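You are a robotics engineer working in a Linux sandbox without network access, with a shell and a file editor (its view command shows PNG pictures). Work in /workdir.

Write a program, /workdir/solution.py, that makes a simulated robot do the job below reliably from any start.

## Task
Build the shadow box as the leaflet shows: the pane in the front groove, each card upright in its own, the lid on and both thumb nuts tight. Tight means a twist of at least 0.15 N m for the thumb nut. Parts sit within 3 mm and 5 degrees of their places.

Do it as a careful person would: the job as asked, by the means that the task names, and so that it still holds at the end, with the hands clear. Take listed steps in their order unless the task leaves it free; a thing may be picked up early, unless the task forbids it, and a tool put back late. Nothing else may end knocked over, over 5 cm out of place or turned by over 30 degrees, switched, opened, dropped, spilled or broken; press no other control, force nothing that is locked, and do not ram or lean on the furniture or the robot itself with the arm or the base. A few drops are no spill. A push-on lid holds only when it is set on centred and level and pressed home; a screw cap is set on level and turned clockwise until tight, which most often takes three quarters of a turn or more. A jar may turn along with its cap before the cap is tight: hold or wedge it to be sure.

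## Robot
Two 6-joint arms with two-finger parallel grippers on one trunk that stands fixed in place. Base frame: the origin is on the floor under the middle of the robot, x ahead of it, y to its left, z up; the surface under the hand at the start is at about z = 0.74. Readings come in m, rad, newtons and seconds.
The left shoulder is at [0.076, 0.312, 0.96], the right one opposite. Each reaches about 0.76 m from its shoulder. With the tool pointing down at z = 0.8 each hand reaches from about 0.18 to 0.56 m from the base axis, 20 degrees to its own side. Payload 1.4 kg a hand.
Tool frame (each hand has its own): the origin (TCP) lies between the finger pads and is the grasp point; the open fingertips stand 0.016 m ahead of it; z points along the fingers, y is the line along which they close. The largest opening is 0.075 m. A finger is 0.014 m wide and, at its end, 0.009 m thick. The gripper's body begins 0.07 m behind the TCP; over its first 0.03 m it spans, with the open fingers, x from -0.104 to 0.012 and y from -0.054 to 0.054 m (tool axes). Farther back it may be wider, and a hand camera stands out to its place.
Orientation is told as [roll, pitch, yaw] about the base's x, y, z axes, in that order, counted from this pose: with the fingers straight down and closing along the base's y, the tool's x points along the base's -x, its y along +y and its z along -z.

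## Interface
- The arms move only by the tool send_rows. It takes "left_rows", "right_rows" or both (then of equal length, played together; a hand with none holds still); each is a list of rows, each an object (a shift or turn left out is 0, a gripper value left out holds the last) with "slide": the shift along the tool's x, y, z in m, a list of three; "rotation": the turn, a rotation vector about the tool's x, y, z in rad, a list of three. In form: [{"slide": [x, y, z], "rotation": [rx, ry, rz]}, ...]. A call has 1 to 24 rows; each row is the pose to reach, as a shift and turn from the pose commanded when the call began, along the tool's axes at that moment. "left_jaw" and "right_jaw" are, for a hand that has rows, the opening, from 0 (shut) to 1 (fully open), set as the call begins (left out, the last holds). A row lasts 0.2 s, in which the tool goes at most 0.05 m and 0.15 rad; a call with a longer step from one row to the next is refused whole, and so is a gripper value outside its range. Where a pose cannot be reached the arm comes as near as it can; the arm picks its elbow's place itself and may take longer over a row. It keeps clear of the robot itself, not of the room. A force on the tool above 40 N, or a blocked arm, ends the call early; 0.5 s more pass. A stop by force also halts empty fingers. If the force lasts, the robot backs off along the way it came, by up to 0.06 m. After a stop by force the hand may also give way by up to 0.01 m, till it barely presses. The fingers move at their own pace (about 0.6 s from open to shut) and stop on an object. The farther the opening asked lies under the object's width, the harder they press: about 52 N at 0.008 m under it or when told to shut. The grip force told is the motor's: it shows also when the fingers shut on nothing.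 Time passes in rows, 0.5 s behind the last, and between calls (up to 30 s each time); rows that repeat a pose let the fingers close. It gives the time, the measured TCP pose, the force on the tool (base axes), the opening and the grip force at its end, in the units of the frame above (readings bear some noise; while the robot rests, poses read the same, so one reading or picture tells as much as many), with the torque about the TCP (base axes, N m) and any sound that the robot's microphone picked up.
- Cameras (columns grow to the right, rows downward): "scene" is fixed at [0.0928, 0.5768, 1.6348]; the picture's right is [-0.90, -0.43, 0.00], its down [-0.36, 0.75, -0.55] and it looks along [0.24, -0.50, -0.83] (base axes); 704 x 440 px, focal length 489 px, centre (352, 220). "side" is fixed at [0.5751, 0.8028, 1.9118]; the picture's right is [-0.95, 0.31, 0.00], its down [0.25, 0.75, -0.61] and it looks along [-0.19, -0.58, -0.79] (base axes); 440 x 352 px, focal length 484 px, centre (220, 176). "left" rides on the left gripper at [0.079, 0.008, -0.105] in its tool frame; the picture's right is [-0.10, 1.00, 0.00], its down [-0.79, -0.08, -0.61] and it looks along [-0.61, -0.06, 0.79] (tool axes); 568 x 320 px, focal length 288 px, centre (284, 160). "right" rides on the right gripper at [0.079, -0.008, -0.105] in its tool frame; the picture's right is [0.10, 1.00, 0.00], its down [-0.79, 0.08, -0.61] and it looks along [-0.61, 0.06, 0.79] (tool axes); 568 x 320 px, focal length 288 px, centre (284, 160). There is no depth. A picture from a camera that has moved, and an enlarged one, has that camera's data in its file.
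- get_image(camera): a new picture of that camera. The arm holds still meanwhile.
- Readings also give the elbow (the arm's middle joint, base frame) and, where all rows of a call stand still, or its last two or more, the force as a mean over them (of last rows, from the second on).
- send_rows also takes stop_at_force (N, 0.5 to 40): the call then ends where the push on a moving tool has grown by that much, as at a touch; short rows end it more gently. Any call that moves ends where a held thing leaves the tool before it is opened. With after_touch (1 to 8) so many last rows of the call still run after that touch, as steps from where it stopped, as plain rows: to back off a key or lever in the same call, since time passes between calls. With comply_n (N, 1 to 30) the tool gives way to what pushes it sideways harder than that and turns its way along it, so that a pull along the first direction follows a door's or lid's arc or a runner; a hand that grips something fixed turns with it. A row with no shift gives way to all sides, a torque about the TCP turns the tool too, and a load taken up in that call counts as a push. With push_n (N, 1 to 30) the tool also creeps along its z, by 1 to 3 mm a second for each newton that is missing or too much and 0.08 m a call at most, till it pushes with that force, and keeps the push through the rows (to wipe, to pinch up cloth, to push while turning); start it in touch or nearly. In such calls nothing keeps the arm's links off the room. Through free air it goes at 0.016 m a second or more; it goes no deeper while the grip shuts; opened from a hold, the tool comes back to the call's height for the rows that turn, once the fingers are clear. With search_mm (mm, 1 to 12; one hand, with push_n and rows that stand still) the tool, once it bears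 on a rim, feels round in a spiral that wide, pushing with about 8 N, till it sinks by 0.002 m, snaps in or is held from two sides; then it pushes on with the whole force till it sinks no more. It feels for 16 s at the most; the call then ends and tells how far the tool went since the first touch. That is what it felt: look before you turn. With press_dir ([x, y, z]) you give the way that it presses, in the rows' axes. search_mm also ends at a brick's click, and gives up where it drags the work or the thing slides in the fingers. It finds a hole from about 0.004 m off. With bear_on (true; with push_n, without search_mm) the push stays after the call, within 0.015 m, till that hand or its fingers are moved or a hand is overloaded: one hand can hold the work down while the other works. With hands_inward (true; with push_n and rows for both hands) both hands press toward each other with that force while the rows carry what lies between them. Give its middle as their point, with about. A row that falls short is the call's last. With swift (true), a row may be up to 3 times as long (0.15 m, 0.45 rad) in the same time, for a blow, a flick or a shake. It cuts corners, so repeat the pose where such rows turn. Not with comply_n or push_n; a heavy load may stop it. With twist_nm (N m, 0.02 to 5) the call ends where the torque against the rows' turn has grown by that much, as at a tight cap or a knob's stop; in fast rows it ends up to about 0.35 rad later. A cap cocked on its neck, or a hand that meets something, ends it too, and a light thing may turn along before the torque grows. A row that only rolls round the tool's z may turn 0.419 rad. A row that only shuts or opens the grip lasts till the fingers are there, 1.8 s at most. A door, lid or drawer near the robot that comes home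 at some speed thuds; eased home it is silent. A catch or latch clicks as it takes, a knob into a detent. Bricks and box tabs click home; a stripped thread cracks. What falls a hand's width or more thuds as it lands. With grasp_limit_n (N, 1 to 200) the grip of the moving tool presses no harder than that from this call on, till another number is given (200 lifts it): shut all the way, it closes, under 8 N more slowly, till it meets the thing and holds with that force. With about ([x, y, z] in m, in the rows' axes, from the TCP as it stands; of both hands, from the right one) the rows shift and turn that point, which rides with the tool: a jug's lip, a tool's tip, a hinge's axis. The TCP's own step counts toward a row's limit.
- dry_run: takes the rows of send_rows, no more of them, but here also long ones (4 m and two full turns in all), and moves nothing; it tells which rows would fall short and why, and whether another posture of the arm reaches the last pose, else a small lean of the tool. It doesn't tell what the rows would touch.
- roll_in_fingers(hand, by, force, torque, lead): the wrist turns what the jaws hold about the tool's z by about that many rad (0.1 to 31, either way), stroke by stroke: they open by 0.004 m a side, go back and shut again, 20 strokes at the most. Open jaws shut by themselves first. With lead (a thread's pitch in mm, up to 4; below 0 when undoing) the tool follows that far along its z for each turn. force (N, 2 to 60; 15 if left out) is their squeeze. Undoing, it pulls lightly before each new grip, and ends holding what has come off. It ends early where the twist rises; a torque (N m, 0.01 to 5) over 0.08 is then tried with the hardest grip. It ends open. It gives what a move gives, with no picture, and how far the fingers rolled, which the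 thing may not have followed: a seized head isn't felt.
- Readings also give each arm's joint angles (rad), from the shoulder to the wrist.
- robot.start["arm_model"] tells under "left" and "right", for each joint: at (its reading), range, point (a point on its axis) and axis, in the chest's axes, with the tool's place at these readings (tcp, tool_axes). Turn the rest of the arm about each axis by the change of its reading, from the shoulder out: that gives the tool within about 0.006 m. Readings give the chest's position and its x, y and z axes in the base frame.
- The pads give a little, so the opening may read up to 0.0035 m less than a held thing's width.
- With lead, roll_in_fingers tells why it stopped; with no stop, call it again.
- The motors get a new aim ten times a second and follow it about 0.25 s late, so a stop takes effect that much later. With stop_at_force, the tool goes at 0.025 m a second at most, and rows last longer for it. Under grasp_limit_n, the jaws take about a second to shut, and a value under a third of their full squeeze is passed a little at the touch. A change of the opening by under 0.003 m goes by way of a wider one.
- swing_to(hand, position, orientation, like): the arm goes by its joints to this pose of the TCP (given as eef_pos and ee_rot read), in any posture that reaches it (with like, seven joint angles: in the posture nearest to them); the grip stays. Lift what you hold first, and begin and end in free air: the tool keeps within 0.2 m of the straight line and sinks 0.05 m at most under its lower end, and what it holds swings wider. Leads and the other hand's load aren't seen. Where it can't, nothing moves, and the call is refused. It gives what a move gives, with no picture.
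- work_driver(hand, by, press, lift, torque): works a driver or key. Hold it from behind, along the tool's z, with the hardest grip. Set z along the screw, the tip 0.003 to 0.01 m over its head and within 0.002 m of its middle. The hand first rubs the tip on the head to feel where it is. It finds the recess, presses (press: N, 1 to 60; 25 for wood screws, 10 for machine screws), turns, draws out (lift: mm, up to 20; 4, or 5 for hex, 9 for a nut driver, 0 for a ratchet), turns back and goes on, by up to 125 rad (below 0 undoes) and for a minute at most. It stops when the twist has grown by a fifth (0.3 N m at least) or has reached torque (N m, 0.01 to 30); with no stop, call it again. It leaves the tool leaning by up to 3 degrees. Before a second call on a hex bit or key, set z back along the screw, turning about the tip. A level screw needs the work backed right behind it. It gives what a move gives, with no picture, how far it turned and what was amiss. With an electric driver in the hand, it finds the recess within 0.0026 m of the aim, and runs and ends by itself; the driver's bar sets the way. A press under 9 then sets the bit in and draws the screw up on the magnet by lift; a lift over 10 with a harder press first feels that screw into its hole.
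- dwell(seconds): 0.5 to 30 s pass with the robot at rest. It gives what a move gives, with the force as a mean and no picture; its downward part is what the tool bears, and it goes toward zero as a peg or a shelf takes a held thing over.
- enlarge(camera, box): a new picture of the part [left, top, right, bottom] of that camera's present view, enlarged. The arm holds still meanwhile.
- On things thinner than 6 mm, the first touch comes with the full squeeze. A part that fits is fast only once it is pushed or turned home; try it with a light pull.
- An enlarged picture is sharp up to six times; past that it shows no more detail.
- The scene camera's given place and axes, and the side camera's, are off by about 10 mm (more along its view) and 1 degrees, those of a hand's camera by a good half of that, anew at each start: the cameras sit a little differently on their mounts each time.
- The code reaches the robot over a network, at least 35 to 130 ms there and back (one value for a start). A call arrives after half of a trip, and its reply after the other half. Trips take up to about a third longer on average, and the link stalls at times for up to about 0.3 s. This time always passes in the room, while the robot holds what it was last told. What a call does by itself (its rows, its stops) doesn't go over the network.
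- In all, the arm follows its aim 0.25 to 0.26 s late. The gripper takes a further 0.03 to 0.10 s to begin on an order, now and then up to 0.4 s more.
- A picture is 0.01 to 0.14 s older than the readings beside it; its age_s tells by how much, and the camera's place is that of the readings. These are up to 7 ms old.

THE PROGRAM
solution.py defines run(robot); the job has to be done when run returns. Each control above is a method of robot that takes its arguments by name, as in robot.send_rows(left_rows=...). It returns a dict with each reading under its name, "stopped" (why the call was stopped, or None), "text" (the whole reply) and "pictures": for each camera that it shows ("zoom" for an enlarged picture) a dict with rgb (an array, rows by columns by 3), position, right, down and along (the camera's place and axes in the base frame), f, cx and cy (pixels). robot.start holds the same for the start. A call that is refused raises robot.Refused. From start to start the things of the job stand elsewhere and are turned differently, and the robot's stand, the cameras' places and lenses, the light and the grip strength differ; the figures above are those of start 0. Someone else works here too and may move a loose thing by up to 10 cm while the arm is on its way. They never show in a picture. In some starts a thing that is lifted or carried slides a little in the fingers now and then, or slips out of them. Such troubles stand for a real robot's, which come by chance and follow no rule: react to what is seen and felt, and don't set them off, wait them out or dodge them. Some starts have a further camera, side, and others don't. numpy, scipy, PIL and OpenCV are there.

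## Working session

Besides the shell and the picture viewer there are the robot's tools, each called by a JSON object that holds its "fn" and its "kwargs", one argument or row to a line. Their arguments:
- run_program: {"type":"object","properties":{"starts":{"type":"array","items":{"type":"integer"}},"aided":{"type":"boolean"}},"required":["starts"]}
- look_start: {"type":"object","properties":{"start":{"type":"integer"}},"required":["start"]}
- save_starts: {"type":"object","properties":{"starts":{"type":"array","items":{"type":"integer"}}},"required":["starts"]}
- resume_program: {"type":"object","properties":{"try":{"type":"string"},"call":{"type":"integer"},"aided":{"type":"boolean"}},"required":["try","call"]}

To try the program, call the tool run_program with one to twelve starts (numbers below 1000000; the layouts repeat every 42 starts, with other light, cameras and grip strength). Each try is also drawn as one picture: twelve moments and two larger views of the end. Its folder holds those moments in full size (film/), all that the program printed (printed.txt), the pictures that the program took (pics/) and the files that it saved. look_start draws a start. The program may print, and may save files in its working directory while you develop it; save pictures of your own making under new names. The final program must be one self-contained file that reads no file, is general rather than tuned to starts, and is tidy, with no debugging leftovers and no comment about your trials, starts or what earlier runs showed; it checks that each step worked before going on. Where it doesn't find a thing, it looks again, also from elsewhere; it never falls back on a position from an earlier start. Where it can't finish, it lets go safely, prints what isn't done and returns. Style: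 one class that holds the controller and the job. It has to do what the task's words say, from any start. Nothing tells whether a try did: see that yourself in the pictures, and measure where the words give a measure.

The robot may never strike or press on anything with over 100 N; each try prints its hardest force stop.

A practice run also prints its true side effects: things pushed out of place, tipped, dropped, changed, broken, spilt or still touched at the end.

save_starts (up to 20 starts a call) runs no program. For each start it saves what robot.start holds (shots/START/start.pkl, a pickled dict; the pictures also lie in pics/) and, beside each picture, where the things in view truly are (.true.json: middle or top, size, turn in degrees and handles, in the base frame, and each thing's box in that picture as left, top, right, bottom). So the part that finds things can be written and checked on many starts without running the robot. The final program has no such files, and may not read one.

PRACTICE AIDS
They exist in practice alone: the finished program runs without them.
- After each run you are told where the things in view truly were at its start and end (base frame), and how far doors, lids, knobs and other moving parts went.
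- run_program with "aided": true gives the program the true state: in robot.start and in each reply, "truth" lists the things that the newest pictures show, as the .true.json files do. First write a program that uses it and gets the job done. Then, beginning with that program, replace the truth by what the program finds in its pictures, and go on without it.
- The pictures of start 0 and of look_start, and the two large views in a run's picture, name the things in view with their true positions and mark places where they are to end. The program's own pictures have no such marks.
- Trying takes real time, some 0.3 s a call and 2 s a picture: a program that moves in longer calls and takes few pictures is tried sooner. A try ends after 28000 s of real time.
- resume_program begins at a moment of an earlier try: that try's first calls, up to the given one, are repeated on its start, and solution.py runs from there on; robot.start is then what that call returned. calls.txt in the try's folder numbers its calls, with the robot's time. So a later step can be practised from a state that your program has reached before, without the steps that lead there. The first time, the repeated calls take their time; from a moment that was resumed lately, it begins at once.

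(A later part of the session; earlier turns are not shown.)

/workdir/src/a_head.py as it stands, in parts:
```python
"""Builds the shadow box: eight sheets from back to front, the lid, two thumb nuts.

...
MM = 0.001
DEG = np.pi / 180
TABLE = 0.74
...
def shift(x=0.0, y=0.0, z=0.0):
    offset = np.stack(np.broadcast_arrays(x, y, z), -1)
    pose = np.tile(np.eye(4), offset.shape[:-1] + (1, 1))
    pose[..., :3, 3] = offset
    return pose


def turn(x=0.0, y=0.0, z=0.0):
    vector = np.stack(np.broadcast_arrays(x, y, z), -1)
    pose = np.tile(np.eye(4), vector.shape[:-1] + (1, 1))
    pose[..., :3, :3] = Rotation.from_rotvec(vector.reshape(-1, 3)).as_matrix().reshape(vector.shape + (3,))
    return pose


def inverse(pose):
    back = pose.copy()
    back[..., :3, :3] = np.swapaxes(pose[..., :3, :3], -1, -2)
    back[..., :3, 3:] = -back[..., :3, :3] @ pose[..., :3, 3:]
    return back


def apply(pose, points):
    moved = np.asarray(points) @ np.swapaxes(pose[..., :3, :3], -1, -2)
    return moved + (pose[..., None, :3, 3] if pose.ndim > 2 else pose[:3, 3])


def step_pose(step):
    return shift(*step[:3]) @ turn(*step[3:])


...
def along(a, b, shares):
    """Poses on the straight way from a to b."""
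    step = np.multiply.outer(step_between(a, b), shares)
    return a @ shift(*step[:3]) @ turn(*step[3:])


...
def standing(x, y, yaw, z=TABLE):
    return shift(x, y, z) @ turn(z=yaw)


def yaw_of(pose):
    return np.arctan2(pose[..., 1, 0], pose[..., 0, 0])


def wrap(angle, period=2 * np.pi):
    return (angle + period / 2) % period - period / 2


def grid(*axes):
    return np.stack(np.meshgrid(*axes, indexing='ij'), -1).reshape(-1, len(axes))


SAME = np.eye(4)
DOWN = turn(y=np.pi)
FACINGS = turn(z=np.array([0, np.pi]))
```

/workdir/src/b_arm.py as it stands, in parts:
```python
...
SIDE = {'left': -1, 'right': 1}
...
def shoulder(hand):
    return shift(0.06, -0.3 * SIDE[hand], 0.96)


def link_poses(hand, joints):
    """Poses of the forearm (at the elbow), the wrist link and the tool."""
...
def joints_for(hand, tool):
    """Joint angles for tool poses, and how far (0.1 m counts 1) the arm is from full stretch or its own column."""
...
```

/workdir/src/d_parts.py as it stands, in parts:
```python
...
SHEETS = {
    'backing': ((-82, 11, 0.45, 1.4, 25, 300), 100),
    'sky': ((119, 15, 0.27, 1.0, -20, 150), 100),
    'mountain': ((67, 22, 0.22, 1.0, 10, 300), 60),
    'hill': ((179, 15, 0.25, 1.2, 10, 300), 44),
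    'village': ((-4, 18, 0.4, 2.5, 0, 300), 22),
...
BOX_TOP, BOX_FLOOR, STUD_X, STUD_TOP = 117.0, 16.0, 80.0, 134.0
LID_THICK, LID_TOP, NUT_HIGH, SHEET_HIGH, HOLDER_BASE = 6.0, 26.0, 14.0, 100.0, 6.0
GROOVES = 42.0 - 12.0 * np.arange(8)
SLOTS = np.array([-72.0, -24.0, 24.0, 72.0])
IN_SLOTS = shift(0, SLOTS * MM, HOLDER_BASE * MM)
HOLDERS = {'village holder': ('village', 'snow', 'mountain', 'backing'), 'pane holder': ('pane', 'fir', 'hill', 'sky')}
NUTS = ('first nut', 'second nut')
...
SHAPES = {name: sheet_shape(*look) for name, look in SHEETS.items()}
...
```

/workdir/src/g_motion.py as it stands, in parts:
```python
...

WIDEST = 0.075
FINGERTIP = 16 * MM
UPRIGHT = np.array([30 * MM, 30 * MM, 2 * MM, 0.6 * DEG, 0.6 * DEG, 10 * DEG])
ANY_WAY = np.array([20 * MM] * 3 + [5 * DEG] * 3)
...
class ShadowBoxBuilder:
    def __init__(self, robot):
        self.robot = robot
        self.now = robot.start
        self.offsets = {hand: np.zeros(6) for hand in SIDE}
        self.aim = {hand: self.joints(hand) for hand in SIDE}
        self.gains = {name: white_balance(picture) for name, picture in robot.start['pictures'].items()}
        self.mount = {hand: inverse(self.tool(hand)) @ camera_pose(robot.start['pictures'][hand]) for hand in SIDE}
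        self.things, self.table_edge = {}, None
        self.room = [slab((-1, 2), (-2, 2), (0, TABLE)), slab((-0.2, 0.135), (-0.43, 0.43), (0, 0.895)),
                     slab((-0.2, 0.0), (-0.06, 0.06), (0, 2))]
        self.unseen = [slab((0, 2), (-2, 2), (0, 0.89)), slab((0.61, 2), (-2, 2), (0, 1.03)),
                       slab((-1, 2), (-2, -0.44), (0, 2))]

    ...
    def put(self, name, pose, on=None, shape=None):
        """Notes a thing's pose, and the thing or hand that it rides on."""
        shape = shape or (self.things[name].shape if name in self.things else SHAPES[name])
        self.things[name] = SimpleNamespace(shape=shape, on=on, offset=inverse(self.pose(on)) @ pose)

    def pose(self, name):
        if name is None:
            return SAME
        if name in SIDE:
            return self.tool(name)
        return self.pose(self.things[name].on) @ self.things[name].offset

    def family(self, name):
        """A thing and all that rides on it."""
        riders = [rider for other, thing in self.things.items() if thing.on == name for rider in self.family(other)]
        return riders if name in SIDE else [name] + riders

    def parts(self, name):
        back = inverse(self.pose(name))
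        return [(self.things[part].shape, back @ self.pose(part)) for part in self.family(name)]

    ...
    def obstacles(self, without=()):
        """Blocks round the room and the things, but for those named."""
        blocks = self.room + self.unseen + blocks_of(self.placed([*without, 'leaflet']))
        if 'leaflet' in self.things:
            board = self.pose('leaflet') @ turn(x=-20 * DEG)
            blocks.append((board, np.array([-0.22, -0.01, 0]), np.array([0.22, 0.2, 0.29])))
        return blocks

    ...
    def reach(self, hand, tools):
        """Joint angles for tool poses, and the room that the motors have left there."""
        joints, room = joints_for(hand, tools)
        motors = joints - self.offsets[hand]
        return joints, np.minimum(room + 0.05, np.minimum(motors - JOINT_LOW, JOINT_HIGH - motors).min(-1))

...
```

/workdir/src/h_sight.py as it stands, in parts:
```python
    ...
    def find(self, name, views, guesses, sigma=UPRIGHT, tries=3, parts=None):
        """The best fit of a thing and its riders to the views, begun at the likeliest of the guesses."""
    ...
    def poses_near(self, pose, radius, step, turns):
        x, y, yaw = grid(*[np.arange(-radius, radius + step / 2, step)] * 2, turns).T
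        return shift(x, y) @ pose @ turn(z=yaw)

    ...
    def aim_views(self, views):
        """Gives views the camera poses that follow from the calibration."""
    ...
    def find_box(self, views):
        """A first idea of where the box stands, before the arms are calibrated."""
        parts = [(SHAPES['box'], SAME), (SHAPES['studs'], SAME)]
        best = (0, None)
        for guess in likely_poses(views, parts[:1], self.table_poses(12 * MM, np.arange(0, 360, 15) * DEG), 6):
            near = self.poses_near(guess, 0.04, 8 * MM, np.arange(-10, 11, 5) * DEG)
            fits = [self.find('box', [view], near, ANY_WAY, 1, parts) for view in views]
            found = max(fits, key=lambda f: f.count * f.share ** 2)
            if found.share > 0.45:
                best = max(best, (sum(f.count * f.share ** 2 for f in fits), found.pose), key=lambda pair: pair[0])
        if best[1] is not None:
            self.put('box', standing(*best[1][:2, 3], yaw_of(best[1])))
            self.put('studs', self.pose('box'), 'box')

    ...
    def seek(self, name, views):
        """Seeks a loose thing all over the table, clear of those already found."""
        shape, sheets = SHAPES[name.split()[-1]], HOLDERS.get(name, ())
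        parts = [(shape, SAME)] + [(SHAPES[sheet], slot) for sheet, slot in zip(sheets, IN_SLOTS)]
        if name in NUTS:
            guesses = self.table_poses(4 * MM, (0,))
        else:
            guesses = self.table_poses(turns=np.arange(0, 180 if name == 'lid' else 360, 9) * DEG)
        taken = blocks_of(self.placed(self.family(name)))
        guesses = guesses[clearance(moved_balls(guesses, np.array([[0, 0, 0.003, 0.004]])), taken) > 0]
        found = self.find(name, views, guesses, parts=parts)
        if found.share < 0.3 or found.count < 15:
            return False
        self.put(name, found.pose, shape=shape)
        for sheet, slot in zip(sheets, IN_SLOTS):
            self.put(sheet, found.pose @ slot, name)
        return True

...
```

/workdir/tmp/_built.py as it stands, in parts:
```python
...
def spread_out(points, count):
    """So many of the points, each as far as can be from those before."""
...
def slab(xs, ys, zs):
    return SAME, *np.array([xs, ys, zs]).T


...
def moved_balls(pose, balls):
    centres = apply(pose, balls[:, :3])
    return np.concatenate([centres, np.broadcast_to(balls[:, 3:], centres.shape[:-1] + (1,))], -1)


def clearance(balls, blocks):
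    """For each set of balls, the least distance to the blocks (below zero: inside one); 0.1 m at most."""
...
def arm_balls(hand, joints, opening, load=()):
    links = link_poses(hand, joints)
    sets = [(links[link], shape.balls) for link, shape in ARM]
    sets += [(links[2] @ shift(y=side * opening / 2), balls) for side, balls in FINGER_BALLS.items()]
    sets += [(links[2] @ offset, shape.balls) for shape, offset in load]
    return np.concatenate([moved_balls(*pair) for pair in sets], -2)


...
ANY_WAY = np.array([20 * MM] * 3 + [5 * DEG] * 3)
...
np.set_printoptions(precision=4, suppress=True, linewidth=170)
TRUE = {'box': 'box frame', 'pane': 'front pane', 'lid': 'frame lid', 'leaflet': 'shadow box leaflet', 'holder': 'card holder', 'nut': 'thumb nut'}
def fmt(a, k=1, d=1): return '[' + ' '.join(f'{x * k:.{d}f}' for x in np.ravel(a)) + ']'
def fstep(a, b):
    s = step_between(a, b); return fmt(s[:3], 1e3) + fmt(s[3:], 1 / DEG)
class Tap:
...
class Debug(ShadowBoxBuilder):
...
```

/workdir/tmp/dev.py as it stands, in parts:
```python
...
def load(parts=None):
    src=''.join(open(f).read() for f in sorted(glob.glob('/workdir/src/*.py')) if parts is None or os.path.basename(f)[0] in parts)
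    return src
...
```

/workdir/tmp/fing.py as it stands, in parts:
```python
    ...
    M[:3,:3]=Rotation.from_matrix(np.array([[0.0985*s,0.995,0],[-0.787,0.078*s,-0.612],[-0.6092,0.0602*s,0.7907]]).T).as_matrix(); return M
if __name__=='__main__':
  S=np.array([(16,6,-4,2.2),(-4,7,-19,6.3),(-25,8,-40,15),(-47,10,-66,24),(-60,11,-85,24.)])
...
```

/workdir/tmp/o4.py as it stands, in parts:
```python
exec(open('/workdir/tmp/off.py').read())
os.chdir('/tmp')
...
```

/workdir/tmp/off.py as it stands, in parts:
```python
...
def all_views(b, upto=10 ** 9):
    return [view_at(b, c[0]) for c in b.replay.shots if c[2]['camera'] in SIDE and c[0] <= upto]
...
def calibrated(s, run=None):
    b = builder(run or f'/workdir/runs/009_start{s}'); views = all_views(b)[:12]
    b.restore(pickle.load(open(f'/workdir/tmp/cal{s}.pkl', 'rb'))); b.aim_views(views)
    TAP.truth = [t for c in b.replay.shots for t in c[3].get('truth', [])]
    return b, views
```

```bash
cd /workdir && cat > tmp/o5.py <<'EOF'
exec(open('/workdir/tmp/off.py').read())
os.chdir('/tmp')
D={}
for s in (2,6,9,19):
    b, views = calibrated(s); views = all_views(b); b.aim_views(views)
    box=b.pose('box'); t=[t for t in TAP.truth if t['name']=='box frame'][0]
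    print(t)
    rows=[]
    for v in views:
        f=b.find('box',[v],box[None],ANY_WAY,0)
        print(v.hand, fmt(v.motors,1,2), f'{f.share:.2f} {f.count:.0f}', fstep(box,f.pose), fmt(f.spread[:3],1e3,2))
        rows.append((v.hand,v.motors,inverse(v.pose)@f.pose,v.f,v.centre,f.share,f.count))
    D[s]=(rows,b.mount,b.offsets,box,t)
pickle.dump(D,open('/workdir/tmp/cald.pkl','wb'))
EOF
python tmp/o5.py
```

```text
{'name': 'box frame', 'centre': [0.364, -0.155, 0.808], 'size': [0.178, 0.112, 0.136], 'yaw': 22.0, 'tilt': 0, 'foot_top_z': [0.74, 0.876]}
left [0.48 0.07 1.62 1.53 1.53 0.47] 0.76 453 [-2.9 1.5 -2.1][0.3 0.9 0.1] [0.25 0.46 0.42]
right [0.48 0.07 1.62 1.53 1.53 0.47] 0.84 569 [-0.1 1.9 -0.6][0.6 0.1 -0.0] [0.36 0.21 0.39]
left [0.28 0.16 1.70 1.00 0.88 -1.76] 0.76 488 [-1.8 -0.3 -0.4][0.0 0.9 -0.4] [0.39 0.47 0.34]
left [0.99 0.58 0.86 1.42 1.63 -0.97] 0.89 604 [0.2 -0.5 0.8][-0.1 0.8 -0.1] [0.30 0.30 0.39]
left [1.21 -0.50 2.31 0.65 1.87 -0.27] 0.65 434 [-1.2 -0.6 -0.1][-0.2 0.7 0.0] [0.29 0.54 0.31]
left [0.62 -0.11 1.79 1.03 1.18 0.19] 0.65 438 [-0.7 -1.9 0.2][-0.2 0.7 0.1] [0.29 0.52 0.39]
left [1.08 -0.02 1.93 0.68 1.66 1.04] 0.83 559 [0.1 -0.9 -0.4][-0.1 0.6 -0.1] [0.29 0.34 0.29]
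right [0.11 0.07 1.79 1.23 1.24 -1.83] 0.80 542 [-0.0 0.6 -0.1][0.3 -0.1 0.2] [0.15 0.24 0.20]
right [0.73 0.23 1.55 1.38 1.81 -1.81] 0.82 559 [-1.4 0.7 0.5][0.6 1.0 -0.3] [0.25 0.15 0.30]
right [0.63 -0.40 2.24 0.91 1.72 -0.54] 0.81 516 [1.0 0.1 0.3][0.2 0.1 -0.3] [0.29 0.18 0.26]
right [0.07 -0.80 2.42 1.07 1.28 -0.38] 0.73 495 [0.1 -0.9 -0.9][-0.4 0.2 -0.2] [0.46 0.20 0.26]
right [0.09 -0.79 2.42 1.07 1.28 -0.36] 0.72 487 [0.5 -0.7 -0.9][-0.5 0.2 -0.1] [0.43 0.20 0.26]
left [0.43 0.17 1.46 1.46 1.59 0.42] 0.75 361 [-0.1 0.5 -2.3][0.1 0.6 -0.1] [0.28 0.56 0.62]
right [0.42 0.18 1.46 1.48 1.57 0.39] 0.82 560 [0.9 -1.5 0.1][0.2 -0.0 0.0] [0.46 0.21 0.39]
left [0.52 0.00 1.69 1.52 1.51 0.51] 0.75 479 [-2.1 0.4 -2.1][0.2 1.0 -0.0] [0.22 0.48 0.40]
right [0.52 0.02 1.68 1.53 1.49 0.48] 0.84 570 [-0.2 3.2 -0.1][0.7 0.1 0.0] [0.37 0.22 0.41]
{'name': 'box frame', 'centre': [0.373, -0.029, 0.808], 'size': [0.178, 0.112, 0.136], 'yaw': -172.0, 'tilt': 0, 'foot_top_z': [0.74, 0.876]}
left [0.48 0.07 1.62 1.52 1.52 0.47] 0.64 319 [1.0 0.6 -1.6][0.3 -0.0 0.4] [0.51 0.44 0.60]
right [0.48 0.07 1.62 1.52 1.53 0.48] 0.72 402 [0.3 -1.7 -1.5][-0.8 -0.3 -0.2] [0.34 0.31 0.54]
left [-0.11 -0.15 2.02 1.10 0.85 -1.94] 0.54 361 [0.7 -2.0 -0.7][-1.8 0.1 -0.5] [0.29 0.86 0.38]
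left [0.95 0.60 1.03 1.43 1.75 -1.84] 0.77 495 [0.7 0.3 -1.3][0.4 -0.7 -0.0] [0.29 0.18 0.36]
left [0.74 0.15 1.75 0.92 1.49 -0.69] 0.69 467 [-1.3 2.2 0.6][0.8 -0.2 0.1] [0.17 0.27 0.24]
left [0.27 -0.78 2.38 1.00 1.07 0.06] 0.71 476 [-0.7 1.2 -2.2][0.5 -0.5 0.3] [0.53 0.61 0.45]
left [0.34 -0.79 2.38 1.00 1.12 0.07] 0.71 481 [-0.3 2.9 -0.1][0.4 -0.2 0.0] [0.49 0.56 0.44]
right [0.49 0.20 1.40 1.34 1.38 -1.94] 0.85 579 [0.5 -1.9 -1.1][-0.8 -0.1 0.2] [0.33 0.29 0.41]
right [0.02 -0.02 1.99 1.02 0.90 -1.61] 0.64 430 [-1.1 -0.4 1.0][-2.4 0.9 -0.2] [0.25 0.41 0.27]
right [0.12 -0.99 2.43 1.06 1.16 -1.11] 0.75 498 [0.9 1.5 -0.5][0.2 -0.2 -0.3] [0.40 0.43 0.35]
right [0.83 -0.05 1.99 0.81 1.69 -0.60] 0.81 551 [-0.4 -1.3 -0.5][-0.5 -0.2 -0.2] [0.30 0.28 0.29]
right [1.16 -0.33 2.16 0.88 1.96 1.60] 0.83 562 [-0.2 0.2 0.1][-0.1 -0.2 -0.2] [0.48 0.22 0.29]
left [0.45 0.18 1.45 1.51 1.62 0.36] 0.60 408 [-2.9 0.5 -4.7][-1.0 0.8 0.7] [0.38 0.39 0.47]
right [0.44 0.16 1.46 1.50 1.57 0.50] 0.76 500 [-0.3 -0.4 -2.3][-0.7 -0.2 0.0] [0.41 0.31 0.49]
{'name': 'box frame', 'centre': [0.363, -0.102, 0.808], 'size': [0.178, 0.112, 0.136], 'yaw': 6.0, 'tilt': 0, 'foot_top_z': [0.74, 0.876]}
left [0.47 0.07 1.62 1.53 1.53 0.46] 0.69 467 [-1.9 -0.5 -2.1][-0.1 0.6 0.3] [0.38 0.50 0.50]
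right [0.48 0.07 1.61 1.53 1.53 0.48] 0.75 510 [-2.0 1.3 0.5][0.5 0.3 -0.2] [0.37 0.19 0.45]
left [0.91 0.68 0.84 1.41 1.57 -1.83] 0.73 492 [0.2 -0.3 -0.1][-0.3 0.2 -0.2] [0.50 0.27 0.47]
left [0.15 -0.20 2.05 0.92 0.93 -1.61] 0.48 323 [-2.7 -3.0 -0.6][-2.2 0.8 -0.4] [0.39 0.65 0.41]
left [0.59 -0.61 2.26 0.87 1.29 -0.28] 0.58 364 [-0.4 -3.1 -0.3][-0.8 0.5 0.0] [0.50 0.61 0.44]
left [0.93 0.03 1.37 1.40 1.63 -0.27] 0.63 428 [1.0 -2.4 -2.4][-0.3 0.3 0.4] [0.46 0.47 0.62]
left [1.21 -0.30 2.26 0.59 1.93 0.20] 0.68 432 [1.7 -2.1 -0.7][-0.5 0.3 0.4] [0.35 0.36 0.27]
right [0.56 0.04 1.77 1.13 1.56 -1.91] 0.67 456 [-1.2 2.4 0.6][1.2 0.9 0.2] [0.21 0.34 0.35]
right [-0.17 -0.04 1.88 1.31 1.00 -0.69] 0.80 539 [0.3 -0.9 0.6][0.2 -0.4 -0.4] [0.35 0.35 0.34]
right [0.21 -0.96 2.53 0.94 1.31 -0.59] 0.77 521 [-0.4 -1.2 -2.2][-0.3 0.3 -0.4] [0.38 0.30 0.28]
right [1.23 -0.28 2.07 1.20 2.13 0.59] 0.74 499 [0.2 0.1 -0.4][-0.2 0.5 -0.1] [0.47 0.20 0.34]
right [0.57 -0.32 2.20 0.84 1.60 1.11] 0.81 548 [0.6 -0.3 0.3][-0.1 -0.1 -0.1] [0.36 0.19 0.25]
left [0.42 0.17 1.46 1.51 1.61 0.40] 0.73 466 [-0.3 -2.1 -4.6][-0.1 0.4 0.0] [0.41 0.51 0.56]
right [0.46 0.18 1.46 1.46 1.60 0.47] 0.83 563 [-1.2 -1.5 0.0][0.2 0.3 -0.1] [0.49 0.22 0.40]
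{'name': 'box frame', 'centre': [0.326, -0.064, 0.808], 'size': [0.178, 0.112, 0.136], 'yaw': 90.0, 'tilt': 0, 'foot_top_z': [0.74, 0.876]}
left [0.48 0.07 1.63 1.52 1.53 0.47] 0.79 509 [-0.5 0.7 -0.1][0.4 0.2 0.2] [0.50 0.32 0.50]
right [0.48 0.07 1.62 1.52 1.53 0.48] 0.68 461 [1.1 2.6 -1.0][0.6 -0.8 0.1] [0.56 0.40 0.59]
left [1.10 0.57 1.07 1.40 1.75 -1.95] 0.78 529 [-0.2 0.3 -0.4][0.3 -0.1 -0.0] [0.23 0.15 0.30]
left [0.28 0.48 1.37 1.35 0.90 -1.95] 0.77 520 [0.6 2.1 -0.1][0.2 0.2 0.0] [0.42 0.26 0.24]
left [0.03 -0.37 2.17 1.06 0.89 -1.76] 0.81 544 [0.5 -0.4 0.5][0.1 -0.0 -0.0] [0.62 0.27 0.32]
left [0.75 -0.14 1.56 1.39 1.48 -0.68] 0.75 508 [-2.7 -1.7 -0.4][0.2 0.3 0.1] [0.63 0.30 0.63]
left [1.27 -0.95 2.43 1.00 1.92 -0.21] 0.73 494 [-0.8 -1.6 -2.3][0.3 -0.7 0.3] [0.62 0.43 0.37]
right [0.06 0.02 1.77 1.34 1.06 -1.88] 0.78 525 [1.8 -0.6 -0.4][-0.2 -0.7 -0.1] [0.54 0.21 0.35]
right [0.93 0.05 1.78 1.18 1.74 -1.86] 0.84 574 [0.7 1.0 -0.6][0.6 -0.7 0.0] [0.26 0.15 0.31]
right [0.21 -0.95 2.52 1.01 1.17 -0.83] 0.75 503 [-0.8 1.5 -2.2][0.6 0.1 -0.3] [0.51 0.37 0.27]
right [1.23 -0.19 1.89 1.30 1.96 0.32] 0.72 491 [1.1 -0.7 -0.1][0.4 -0.4 -0.3] [0.39 0.38 0.41]
right [0.55 -0.29 2.17 0.89 1.38 0.61] 0.74 487 [0.5 -1.6 0.5][0.1 -0.4 -0.3] [0.28 0.26 0.29]
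left [0.45 0.17 1.47 1.42 1.56 0.46] 0.87 556 [-1.5 -1.4 -0.1][0.1 0.3 0.1] [0.35 0.21 0.42]
right [0.41 0.17 1.46 1.49 1.58 0.42] 0.76 514 [-2.1 -0.5 -1.3][0.3 -0.3 -0.1] [0.47 0.30 0.46]
left [0.55 0.01 1.68 1.52 1.47 0.54] 0.80 537 [-2.4 1.7 0.5][0.3 0.3 0.0] [0.60 0.36 0.54]
```

```bash
cd /workdir && cat > tmp/o6.py <<'EOF'
exec(open('/workdir/tmp/off.py').read())
D=pickle.load(open(sys.argv[1] if len(sys.argv)>1 else '/workdir/tmp/cald.pkl','rb'))
corners=grid((-0.089, 0.089), (-0.056, 0.056), (0, .117))
def grav(hand,q):
    # gravity torque on each joint from unit masses at elbow, wrist, hand (numerical)
    def U(q):
        e,w,t=link_poses(hand,q)
        return 9.8*(1.0*e[...,2,3]+0.7*w[...,2,3]+0.9*(t@np.array([-0.03,0,-0.11,1]))[...,2])
    return np.stack([-(U(q+1e-4*np.eye(6)[k])-U(q))/1e-4 for k in range(6)],-1)
data=[]
for s,(rows,mount,offs,box,t) in D.items():
    for h in SIDE:
        r=[x for x in rows if x[0]==h and x[5]>0.45]
        q=np.array([x[1] for x in r]); C=np.array([x[2] for x in r]); P=apply(C,corners)
        data.append((s,h,q,P[...,:2]/P[...,2:]*288,grav(h,q),mount[h]))
S=list(D)
def model(x,extra,free_box,per):
    res=[]; n=12+len(per)
    g=x[len(S)*(2*n+3):]
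    for i,(s,h,q,pix,tau,m) in enumerate(data):
        p=x[i*n:(i+1)*n]; bx=x[len(data)*n+3*S.index(s):][:3]; t=D[s][4]
        box=standing(t['centre'][0]+bx[0]*MM,t['centre'][1]+bx[1]*MM,(t['yaw']+bx[2])*DEG)
        qq=q+p[:6]*DEG*np.array([.8,.6,.6,1.6,1.5,2.5]); k=0; fs=1; base=SAME
        if 'grav' in extra: qq=qq+tau*g[k:k+6]*0.01; k+=6
        if 'gain' in extra: qq=qq+(q-[.5,0,1.7,1.1,1.5,0])*g[k:k+6]*0.01; k+=6
        if 'f' in extra: fs=1+g[k]*.01; k+=1
        pp=dict(zip(per,p[12:]))
        qq=qq+(q-[.5,0,1.7,1.1,1.5,0])*np.array([pp.get(f'g{j}',0) for j in range(6)])*.01+tau*np.array([pp.get(f'c{j}',0) for j in range(6)])*.003
        fs=fs+pp.get('f',0)*.005
        base=shoulder(h)@step_pose(np.array([pp.get(f'b{j}',0) for j in range(6)])*[.002,.002,.002,.005,.005,.005])@inverse(shoulder(h))
        cam=base@link_poses(h,qq)[2]@m@step_pose(p[6:12]*([.6*MM]*3+[.25*DEG]*3))
        P=apply(inverse(cam)@box,corners); res.append((P[...,:2]/P[...,2:]*288*fs-pix).ravel())
    res=np.concatenate(res)
    return res,np.r_[x[:len(data)*n]*1.0,x[len(data)*n:len(data)*n+3*len(S)]*(0.02 if free_box else 3),g*.01]
for extra,per in (((),()),(('grav',),()),(('gain',),()),(('f',),()),(('grav','gain','f'),()),(('grav',),('f',)),(('grav',),[f'g{j}' for j in range(6)]),(('grav',),[f'b{j}' for j in range(6)]),(('grav',),[f'c{j}' for j in range(1,6)])):
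  for free in (0,1):
    n=12+len(per); x=np.zeros(len(data)*n+3*len(S)+6*('grav' in extra)+6*('gain' in extra)+('f' in extra))
    x=least_squares(lambda x:np.concatenate(model(x,extra,free,per)),x,max_nfev=8).x
    r=model(x,extra,free,per)[0]
    print(extra,per[:1],free,f'rms {np.sqrt(np.mean(r**2)):.2f} med {np.median(abs(r)):.2f}',fmt(x[len(data)*n:len(data)*n+3*len(S)]) if free else '',fmt(x[len(data)*n+3*len(S):],1,2),flush=True)
EOF
time python tmp/o6.py
```

```text
() () 0 rms 1.11 med 0.76  []
() () 1 rms 0.96 med 0.68 [-2.0 2.4 1.6 6.6 -4.3 0.3 2.5 -6.8 -0.8 -1.4 7.7 1.5] []
('grav',) () 0 rms 1.02 med 0.68  [-0.00 0.20 0.27 0.87 1.11 -4.47]
('grav',) () 1 rms 0.84 med 0.56 [-4.8 3.3 1.5 3.0 -4.0 0.4 -0.2 -6.4 -0.8 -4.4 8.9 1.6] [-0.00 0.25 0.30 0.92 1.66 -4.85]
('gain',) () 0 rms 1.00 med 0.67  [0.14 0.04 -0.84 -1.78 -0.35 0.10]
('gain',) () 1 rms 0.82 med 0.56 [-4.5 2.4 1.3 3.2 -4.1 0.3 -0.1 -6.9 -0.9 -4.4 8.5 1.6] [0.19 0.35 -0.76 -1.77 -0.57 0.11]
('f',) () 0 rms 1.10 med 0.74  [-0.50]
('f',) () 1 rms 0.96 med 0.66 [-2.3 2.5 1.6 6.3 -4.4 0.3 2.3 -6.9 -0.8 -1.7 7.8 1.5] [-0.53]
('grav', 'gain', 'f') () 0 rms 0.96 med 0.62  [0.00 -0.36 0.29 0.53 3.06 -5.59 0.13 2.68 -0.73 -1.38 0.89 -0.04 0.10]
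('grav', 'gain', 'f') () 1 rms 0.76 med 0.51 [-5.7 3.2 1.3 0.7 -3.9 0.3 -1.6 -6.7 -1.0 -6.1 8.9 1.6] [0.00 -0.47 0.44 0.88 3.59 -5.90 0.33 4.21 -0.43 -0.80 0.94 -0.05 -0.11]
('grav',) ('f',) 0 rms 1.01 med 0.68  [-0.00 0.20 0.25 0.89 1.09 -4.02]
('grav',) ('f',) 1 rms 0.84 med 0.54 [-4.9 3.2 1.5 2.9 -4.0 0.4 -0.2 -6.4 -0.8 -4.4 8.8 1.6] [-0.00 0.25 0.29 0.88 1.58 -4.80]
('grav',) ['g0'] 0 rms 0.79 med 0.49  [-0.00 0.04 0.25 0.97 1.86 -4.43]
('grav',) ['g0'] 1 rms 0.71 med 0.44 [-5.2 4.5 1.4 3.1 -3.1 0.4 0.5 -3.5 -0.9 -5.1 7.2 1.2] [0.00 0.05 0.30 0.98 2.16 -6.28]
('grav',) ['b0'] 0 rms 0.62 med 0.39  [0.00 0.18 0.28 0.56 1.73 -2.12]
('grav',) ['b0'] 1 rms 0.61 med 0.37 [-5.1 3.0 1.2 3.0 -4.9 0.2 0.2 -3.9 -0.7 -4.0 8.5 1.4] [-0.00 0.20 0.29 0.58 1.87 -2.39]
('grav',) ['c1'] 0 rms 0.89 med 0.58  [0.00 0.23 0.18 1.22 1.16 -3.30]
('grav',) ['c1'] 1 rms 0.78 med 0.51 [-4.7 1.9 1.2 2.5 -4.0 0.4 0.3 -8.3 -1.3 -4.9 7.2 1.2] [0.00 0.26 0.18 1.27 1.75 -3.87]
real	3m54.495s
user	4m0.703s
sys	0m0.565s
```

```bash
cd /workdir && cat > src/d_zgrips.py <<'EOF'


# ---------------------------------------------------------------- grips and seats

WIDEST, FINGERTIP = 75 * MM, 16 * MM


def pinches(walls, top, depth, spots, tilts):
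    """Tool poses that pinch the top of walls which run along their x, each with how awkward it is."""
    wall, spot, flip, tilt = grid(range(len(walls)), np.array(spots) * MM, (0, np.pi), np.array(tilts) * DEG).T
    tips = walls[wall.astype(int)] @ shift(spot, 0, (top - depth) * MM) @ turn(z=flip) @ DOWN @ turn(y=tilt)
    return tips @ shift(z=-FINGERTIP), abs(spot) + 0.1 * abs(tilt)


def make_kind(grips, widths, opening, seats=None, moves=None):
    """How a kind of thing is gripped, what the jaws then read, its seats in the box and its moves there."""
    return SimpleNamespace(grips=grips[0], awkward=grips[1], widths=np.array(widths) * MM, opening=opening * MM,
                           seats=seats, moves=moves)


SHEET_DEPTH, SHEET_DROP, SHEET_HOVER = 14.0, 17.0, 122.0
TILTS = (-30, -20, -10, 0, 12)
BOX_WALLS = np.array([shift(y=53 * MM), *(FACINGS @ shift(77 * MM) @ turn(z=np.pi / 2))])
ROLLS = turn(z=np.arange(0, 360, 20) * DEG)
ON_STUDS = shift(np.array([[-STUD_X], [STUD_X]]) * MM, 0, (BOX_TOP + LID_THICK) * MM)
KINDS = {name: make_kind(pinches(SAME[None], SHEET_HIGH, SHEET_DEPTH, (-40, -20, 0, 20, 40), TILTS), (0.9, 4.5), 34,
                         shift(0, groove * MM, BOX_FLOOR * MM) @ FACINGS, shift(z=np.array([SHEET_DROP, SHEET_HOVER]) * MM))
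         for name, groove in zip(SHEETS, GROOVES)}
KINDS.update({name: make_kind((ROLLS @ shift(z=3 * MM + FINGERTIP) @ DOWN, np.zeros(len(ROLLS))), (21, 28), 50,
                              (ON_STUDS @ ROLLS).reshape(-1, 4, 4), np.array([*turn(z=np.array([-0.6, 0.6])), shift(z=0.03)]))
              for name in NUTS})
KINDS.update({name: make_kind(pinches(IN_SLOTS[:3], SHEET_HIGH, 20, (-30, 0, 30), TILTS), (0.9, 4.5), 34) for name in HOLDERS})
KINDS.update(box=make_kind(pinches(BOX_WALLS, BOX_TOP, 25, (-35, 0, 35), TILTS), (3, 27), 50),
             lid=make_kind(pinches(turn(z=np.pi / 2)[None], LID_TOP, 16, (0,), TILTS), (12, 18), 44,
                           shift(z=BOX_TOP * MM) @ FACINGS, shift(z=np.array([0, 0.035]))))
EOF
cat > src/i_plan.py <<'EOF'

    # ------------------------------------------------------------ planning

    def ease(self, hand, poses, moves, grips):
        """For each pose of a thing and each grip, the least room that the arm has in these moves of the thing."""
        rooms = [self.reach(hand, (poses @ move)[..., None, :, :] @ grips)[1] for move in moves]
        return np.minimum(np.min(rooms, axis=0), AMPLE)

    def pick_merits(self, hand, name):
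        """How well each grip suits for taking the thing from where it is."""
        kind, pose = KINDS[name], self.pose(name)
        joints = joints_for(hand, pose @ kind.grips)[0]
        free = clearance(arm_balls(hand, joints, kind.opening), self.obstacles(self.family(name))[1:])
        return np.minimum(self.ease(hand, pose, LIFT, kind.grips) + 0.05, 20 * free + 0.05)

    def merits(self, hand, name, boxes, picks):
        """For each pose of the box, seat and grip: how well the hand can bring the thing to that seat."""
        kind = KINDS[name]
        usable = np.flatnonzero(picks > 0.02)[np.argsort(-picks[picks > 0.02])][:1 if name in NUTS else None]
        merits = np.full((len(boxes), len(kind.seats), len(picks)), -1.0, np.float32)
        places = self.ease(hand, boxes[:, None] @ kind.seats, kind.moves, kind.grips[usable])
        merits[..., usable] = np.minimum(places, picks[usable]) - kind.awkward[usable]
        return merits

    def choose(self, name, seats=slice(None)):
        """The best hand and grip for bringing the thing to its place, and their merit."""
        table = {hand: self.merits(hand, name, self.pose('box')[None], self.pick_merits(hand, name))[0, seats].max(0)
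                 for hand in SIDE}
        hand = max(SIDE, key=lambda one: table[one].max())
        return hand, KINDS[name].grips[table[hand].argmax()], table[hand].max()

    def box_merits(self, boxes):
        """How well all that is still to be done can be done with the box at these poses."""
        tasks = []
        for name in (name for name in (*SHEETS, 'lid', *NUTS) if self.things[name].on != 'box'):
            picks = {hand: self.pick_merits(hand, name) for hand in SIDE}
            short = max(EASY + 0.05 - max(map(np.max, picks.values())), 0)
            best = np.max([self.merits(hand, name, boxes, picks[hand] + short).max(2) for hand in SIDE], axis=0)
            tasks += [part.max(1) for part in np.split(best, 2 if name in NUTS else 1, axis=1)]
        return 0.8 * np.min(tasks, axis=0) + 0.2 * np.mean(tasks, axis=0)

    def holder_merits(self, name, poses):
        """How well the farthest sheet can be lifted from the holder at these poses."""
        sheet = [sheet for sheet in HOLDERS[name] if self.things[sheet].on == name][-1]
        kind, places = KINDS[sheet], poses @ self.things[sheet].offset
        return np.max([(self.ease(hand, places, LIFT, kind.grips) - kind.awkward).max(1) for hand in SIDE], axis=0) + 0.05

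    def plan_shove(self, name, targets, merits_of):
        """The hand, grip and target with which sliding a thing over the table gains the most; None if it gains nothing."""
        kind, start, blocks = KINDS[name], level(self.pose(name)), self.obstacles(self.family(name))[1:]
        points = np.vstack([apply(offset, shape.points) for shape, offset in self.parts(name)])
        outline = np.c_[spread_out(points * [1, 1, 0.2], 150) * [1, 1, 5], np.zeros(150)]
        margin = min(12 * MM, clearance(moved_balls(start, outline), blocks) - 2 * MM)
        there = moved_balls(targets, outline)
        targets = targets[(clearance(there, blocks) > margin) & (there[..., 0].min(1) > self.table_edge - 0.01)]
        effort = np.linalg.norm(targets[:, :3, 3] - start[:3, 3], axis=1) + 0.06 * abs(wrap(yaw_of(targets) - yaw_of(start)))
        gains = merits_of(targets) - merits_of(start[None]) - 0.15 * effort
        for index in np.argsort(-gains)[:(gains > 0.01).sum()]:
            way = along(start, targets[index], np.linspace(0, 1, 12))
            if clearance(moved_balls(way, outline), blocks).min() < margin:
                continue
            options = []
            for hand in SIDE:
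                merits = np.minimum(self.ease(hand, way, LIFT[:1], kind.grips).min(0),
                                    self.ease(hand, start, LIFT, kind.grips)) - kind.awkward
                for grip in np.argsort(-merits)[:min((merits > 0.03).sum(), 6)]:
                    joints = joints_for(hand, way @ kind.grips[grip])[0]
                    if abs(np.diff(joints, axis=0)).max() < 0.5 and clearance(arm_balls(hand, joints, kind.opening), blocks).min() > 0.01:
                        options.append((merits[grip], hand, grip))
            if options:
                _, hand, grip = max(options)
                return hand, kind.grips[grip], targets[index]
        return None

    def plan_box(self):
        if self.box_merits(self.pose('box')[None])[0] < EASY:
            places = grid(np.arange(0.26, 0.47, 0.02), np.arange(-0.18, 0.11, 0.02), np.arange(0, 360, 15) * DEG)
            return self.plan_shove('box', standing(*places.T), self.box_merits)
        return None

    def plan_holder(self, name):
        if self.holder_merits(name, self.pose(name)[None])[0] < EASY:
            targets = self.poses_near(self.homes[name], 0.04, 5 * MM, np.arange(-24, 25, 4) * DEG)
            targets = targets[np.linalg.norm(targets[:, :3, 3] - self.homes[name][:3, 3], axis=1) < 41 * MM]
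            return self.plan_shove(name, targets, lambda poses: self.holder_merits(name, poses))
        return None
EOF
python - <<'EOF'
def sub(path, a, b, n=1):
    s = open(path).read(); assert a in s, (path, a); open(path, 'w').write(s.replace(a, b, n))
sub('src/g_motion.py', "WIDEST = 0.075\nFINGERTIP = 16 * MM\n", "EASY, AMPLE = 0.12, 0.25\nLIFT = shift(z=np.array([0, 0.032]))\n")
sub('src/g_motion.py', "[30 * MM, 30 * MM, 2 * MM, 0.6 * DEG, 0.6 * DEG, 10 * DEG]", "[30 * MM, 30 * MM, 3 * MM, 0.8 * DEG, 0.8 * DEG, 10 * DEG]")
sub('src/g_motion.py', "self.things, self.table_edge = {}, None", "self.things, self.homes, self.table_edge = {}, {}, None")
sub('src/g_motion.py', "np.array([-0.22, -0.01, 0]), np.array([0.22, 0.2, 0.29])", "np.array([-0.28, -0.01, 0]), np.array([0.28, 0.2, 0.29])")
sub('src/a_head.py', "def wrap(", '''def level(pose):
    return standing(pose[0, 3], pose[1, 3], yaw_of(pose))


def wrap(''')
sub('src/h_sight.py', "standing(*best[1][:2, 3], yaw_of(best[1]))", "level(best[1])")
sub('src/h_sight.py', "        self.put(name, found.pose, shape=shape)\n", "        self.put(name, found.pose, shape=shape)\n        self.homes[name] = level(found.pose)\n")
EOF
cat > tmp/p1.py <<'EOF'
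exec(open('/workdir/tmp/off.py').read())
def from_truth(s, seed=0):
    global TAP
    class R: start=pickle.load(open(f'/workdir/shots/{s}/start.pkl','rb')); Refused=Exception
    TAP=Tap(R); b=Debug(TAP)
    T=[t for f in glob.glob(f'/workdir/shots/{s}/**/*.true.json',recursive=True) for t in (lambda j: j if isinstance(j,list) else j['things'])(json.load(open(f)))]
    def get(n): return [t for t in T if t['name']==n]
    st=lambda t,z=TABLE: standing(*t['centre'][:2],t['yaw']*DEG,z)
    b.put('box',st(get('box frame')[0])); b.put('studs',b.pose('box'),'box'); b.put('lid',st(get('frame lid')[0]))
    nuts=list({tuple(t['centre']):t for t in get('thumb nut')}.values())
    for n,t in zip(NUTS,nuts+nuts): b.put(n,st(t),shape=SHAPES['nut'])
    for h,names in HOLDERS.items():
        k,t=[(k,get(n+' card')[0]) for k,n in enumerate(names) if get(n+' card')][0]
        P=st(t)@shift(y=-SLOTS[k]*MM); b.put(h,P,shape=SHAPES['holder']); b.homes[h]=P
        for n,sl in zip(names,IN_SLOTS): b.put(n,P@sl,h)
    lf=get('shadow box leaflet')
    if lf: b.put('leaflet',st(lf[0])@shift(y=-.096))
    b.unseen=[slab((-1,2),(-2,min(-.44,b.pose('pane holder')[1,3]-.17)),(0,2))]; b.table_edge=min(b.pose(n)[0,3] for n in ('lid',))-0.09
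    rng=np.random.default_rng(seed+s)
    b.offsets={h:rng.normal(size=6)*np.array([.8,.6,.6,1.6,1.5,2.5])*DEG for h in SIDE}
    return b
def ps(P): return fmt(P[:2,3],1,3)+f'{yaw_of(P)/DEG:.0f}'
if __name__=='__main__' and sys.argv[0].endswith('p1.py'):
  for s in map(int,sys.argv[1:]):
    b=from_truth(s); t=time.process_time()
    print(s,'box',ps(b.pose('box')),fmt(b.box_merits(b.pose('box')[None]),1,2),*[fmt(b.holder_merits(h,b.pose(h)[None]),1,2) for h in HOLDERS])
    for r in range(3):
        did=False
        for n in (*HOLDERS,'box'):
            p=b.plan_box() if n=='box' else b.plan_holder(n)
            if p: print('   ',n,p[0],ps(b.pose(n)),'->',ps(p[2]),'grip',fmt(p[1][:3,3],1e3,0)); b.put(n,p[2]); did=True
        if not did: break
    print('    ',' '.join(f'{n[:4]}:{h[0]}{m:.2f}' for n in (*SHEETS,'lid',*NUTS) for h,g,m in [b.choose(n)]),f'{time.process_time()-t:.0f}s',flush=True)
EOF
export OMP_NUM_THREADS=1; (python tmp/p1.py 0 1 2 3 4 5 6 7 8 9 > tmp/l1.txt 2>&1 &  sleep 1; python tmp/p1.py 10 11 12 13 14 15 16 17 18 19 > tmp/l2.txt 2>&1; wait); cat tmp/l1.txt tmp/l2.txt
```

```text
0 box [0.474 0.015]128 [-0.49] [0.28] [0.30]
    box left [0.474 0.015]128 -> [0.400 -0.020]150 grip [77 0 108]
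    box right [0.400 -0.020]150 -> [0.300 0.020]180 grip [77 0 108]
     back:l0.22 sky:r0.22 moun:l0.22 hill:r0.22 vill:l0.23 fir:r0.22 snow:l0.23 pane:r0.20 lid:l0.23 firs:l0.07 seco:r0.13 10s
1 box [0.434 -0.051]159 [-0.10] [0.28] [0.30]
    box right [0.434 -0.051]159 -> [0.340 -0.060]105 grip [77 0 108]
     back:l0.22 sky:r0.23 moun:l0.22 hill:r0.23 vill:l0.22 fir:r0.23 snow:l0.22 pane:r0.21 lid:l0.22 firs:r0.12 seco:r0.25 8s
2 box [0.364 -0.155]22 [-0.27] [-0.06] [-0.08]
    village holder left [0.528 0.063]-79 -> [0.528 0.063]-55 grip [-3 -72 102]
    pane holder right [0.529 -0.324]-81 -> [0.509 -0.329]-69 grip [-0 -24 102]
    box right [0.364 -0.155]22 -> [0.360 -0.160]-45 grip [-77 0 108]
     back:l0.18 sky:r0.22 moun:l0.18 hill:r0.23 vill:l0.18 fir:r0.23 snow:l0.17 pane:r0.23 lid:r0.22 firs:r0.25 seco:r0.05 8s
3 box [0.556 -0.142]-8 [-0.63] [-0.03] [0.26]
    village holder left [0.512 0.088]-86 -> [0.512 0.088]-66 grip [-0 -72 102]
    box right [0.556 -0.142]-8 -> [0.440 -0.120]-45 grip [-77 0 108]
     back:l0.16 sky:r0.17 moun:l0.16 hill:r0.23 vill:r0.19 fir:r0.23 snow:l0.16 pane:r0.24 lid:r0.22 firs:l-1.00 seco:r0.25 6s
4 box [0.442 -0.026]91 [0.07] [-0.68] [-0.25]
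    village holder left [0.571 0.200]-97 -> [0.531 0.195]-73 grip [-0 -72 102]
    pane holder right [0.540 -0.270]-78 -> [0.500 -0.270]-66 grip [-0 -24 102]
    box right [0.442 -0.026]91 -> [0.380 0.020]75 grip [-77 0 108]
     back:l0.16 sky:r0.20 moun:l0.22 hill:r0.22 vill:l0.20 fir:r0.22 snow:l0.19 pane:r0.22 lid:l0.22 firs:l0.12 seco:l0.25 9s
5 box [0.413 -0.094]-140 [-0.71] [-0.78] [-0.01]
    village holder left [0.570 0.089]-96 -> [0.555 0.124]-72 grip [-3 -72 102]
    pane holder right [0.550 -0.329]-67 -> [0.520 -0.344]-67 grip [-0 -72 102]
    box right [0.413 -0.094]-140 -> [0.380 -0.100]-90 grip [77 -0 108]
     back:l-0.24 sky:r0.20 moun:l0.18 hill:r0.23 vill:l0.20 fir:r0.23 snow:l0.20 pane:r0.23 lid:l0.20 firs:r0.25 seco:r0.25 13s
6 box [0.373 -0.029]-172 [0.01] [0.25] [0.22]
    box right [0.373 -0.029]-172 -> [0.360 -0.040]165 grip [77 0 108]
     back:l0.20 sky:r0.20 moun:l0.22 hill:r0.22 vill:l0.22 fir:r0.22 snow:l0.22 pane:r0.20 lid:l0.23 firs:l0.25 seco:r0.15 5s
7 box [0.414 -0.076]107 [0.00] [0.25] [-0.07]
    pane holder right [0.506 -0.316]-96 -> [0.471 -0.326]-116 grip [0 -24 102]
    box right [0.414 -0.076]107 -> [0.360 -0.080]105 grip [-77 0 108]
     back:l0.20 sky:r0.21 moun:l0.22 hill:r0.23 vill:l0.20 fir:r0.20 snow:l0.20 pane:r0.17 lid:r0.22 firs:r0.25 seco:l-1.00 7s
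8 box [0.464 -0.136]59 [-0.57] [0.27] [0.28]
    box right [0.464 -0.136]59 -> [0.400 -0.120]90 grip [-77 0 108]
     back:l0.20 sky:r0.23 moun:l0.18 hill:r0.22 vill:r0.22 fir:r0.22 snow:r0.20 pane:r0.20 lid:r0.23 firs:r0.25 seco:r0.19 6s
9 box [0.363 -0.102]6 [-0.08] [0.25] [0.25]
    box right [0.363 -0.102]6 -> [0.360 -0.100]-15 grip [-77 0 108]
     back:l0.20 sky:r0.18 moun:l0.20 hill:r0.22 vill:l0.20 fir:r0.23 snow:l0.18 pane:r0.23 lid:l0.22 firs:l-1.00 seco:r0.25 5s
10 box [0.434 -0.131]-179 [-0.42] [0.08] [0.15]
    village holder left [0.534 0.099]-73 -> [0.509 0.099]-49 grip [-3 -72 102]
    box right [0.434 -0.131]-179 -> [0.380 -0.100]150 grip [77 0 108]
     back:l0.20 sky:r0.15 moun:l0.20 hill:r0.22 vill:l0.20 fir:r0.23 snow:l0.20 pane:r0.20 lid:r0.22 firs:r0.16 seco:r0.25 7s
11 box [0.472 0.048]174 [-0.63] [-0.07] [0.22]
    village holder left [0.506 0.244]-94 -> [0.466 0.244]-78 grip [-0 -24 102]
    box right [0.472 0.048]174 -> [0.400 -0.020]105 grip [77 3 108]
    box right [0.400 -0.020]105 -> [0.400 -0.020]120 grip [-0 53 108]
     back:l0.22 sky:r0.05 moun:l0.22 hill:l0.05 vill:l0.22 fir:l0.16 snow:l0.22 pane:l0.16 lid:r0.23 firs:l-1.00 seco:r0.16 15s
12 box [0.318 -0.064]-8 [0.06] [0.25] [0.30]
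    box right [0.318 -0.064]-8 -> [0.340 -0.060]-30 grip [-77 0 108]
     back:l0.20 sky:r0.21 moun:l0.22 hill:r0.23 vill:l0.22 fir:r0.23 snow:l0.22 pane:r0.23 lid:l0.20 firs:l-1.00 seco:r0.25 6s
13 box [0.381 -0.111]-9 [0.17] [0.28] [0.30]
     back:l0.20 sky:r0.22 moun:l0.20 hill:r0.23 vill:r0.20 fir:r0.23 snow:r0.16 pane:r0.23 lid:r0.16 firs:r0.03 seco:r0.25 1s
14 box [0.307 -0.120]-174 [-0.18] [0.28] [0.30]
    box right [0.307 -0.120]-174 -> [0.300 -0.100]165 grip [-77 0 108]
     back:l0.20 sky:r0.23 moun:l0.20 hill:r0.23 vill:l0.20 fir:r0.23 snow:l0.20 pane:r0.22 lid:r0.02 firs:l-1.00 seco:r0.25 7s
15 box [0.441 -0.037]-5 [-0.22] [0.07] [0.16]
    village holder left [0.513 0.180]-83 -> [0.508 0.195]-75 grip [-0 -24 102]
    box right [0.441 -0.037]-5 -> [0.380 -0.060]-30 grip [-77 0 108]
     back:l0.20 sky:r0.12 moun:l0.22 hill:r0.22 vill:l0.22 fir:r0.22 snow:l0.20 pane:r0.23 lid:l0.20 firs:r0.25 seco:r0.25 7s
16 box [0.294 -0.062]164 [0.22] [0.30] [0.30]
     back:l0.22 sky:r0.23 moun:l0.22 hill:r0.23 vill:l0.22 fir:r0.23 snow:l0.22 pane:r0.23 lid:r0.25 firs:r0.25 seco:r0.25 1s
17 box [0.315 -0.081]-15 [0.09] [0.02] [0.29]
    village holder left [0.480 0.174]-112 -> [0.445 0.189]-120 grip [0 24 102]
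     back:l0.22 sky:r0.22 moun:l0.22 hill:r0.23 vill:l0.20 fir:r0.23 snow:l0.20 pane:r0.23 lid:l0.16 firs:l0.21 seco:r0.25 3s
18 box [0.301 -0.090]14 [0.16] [0.28] [0.30]
     back:l0.15 sky:r0.23 moun:r0.20 hill:r0.24 vill:r0.22 fir:r0.25 snow:r0.22 pane:r0.25 lid:r0.12 firs:r0.22 seco:r0.25 1s
19 box [0.326 -0.064]90 [0.11] [-0.31] [0.02]
    village holder left [0.526 0.136]-97 -> [0.486 0.141]-73 grip [-0 -72 102]
    pane holder right [0.515 -0.255]-99 -> [0.475 -0.255]-103 grip [-0 24 102]
     back:l0.22 sky:r0.23 moun:l0.22 hill:r0.23 vill:l0.22 fir:r0.23 snow:l0.20 pane:r0.22 lid:l0.22 firs:l-1.00 seco:r0.25 5s
```

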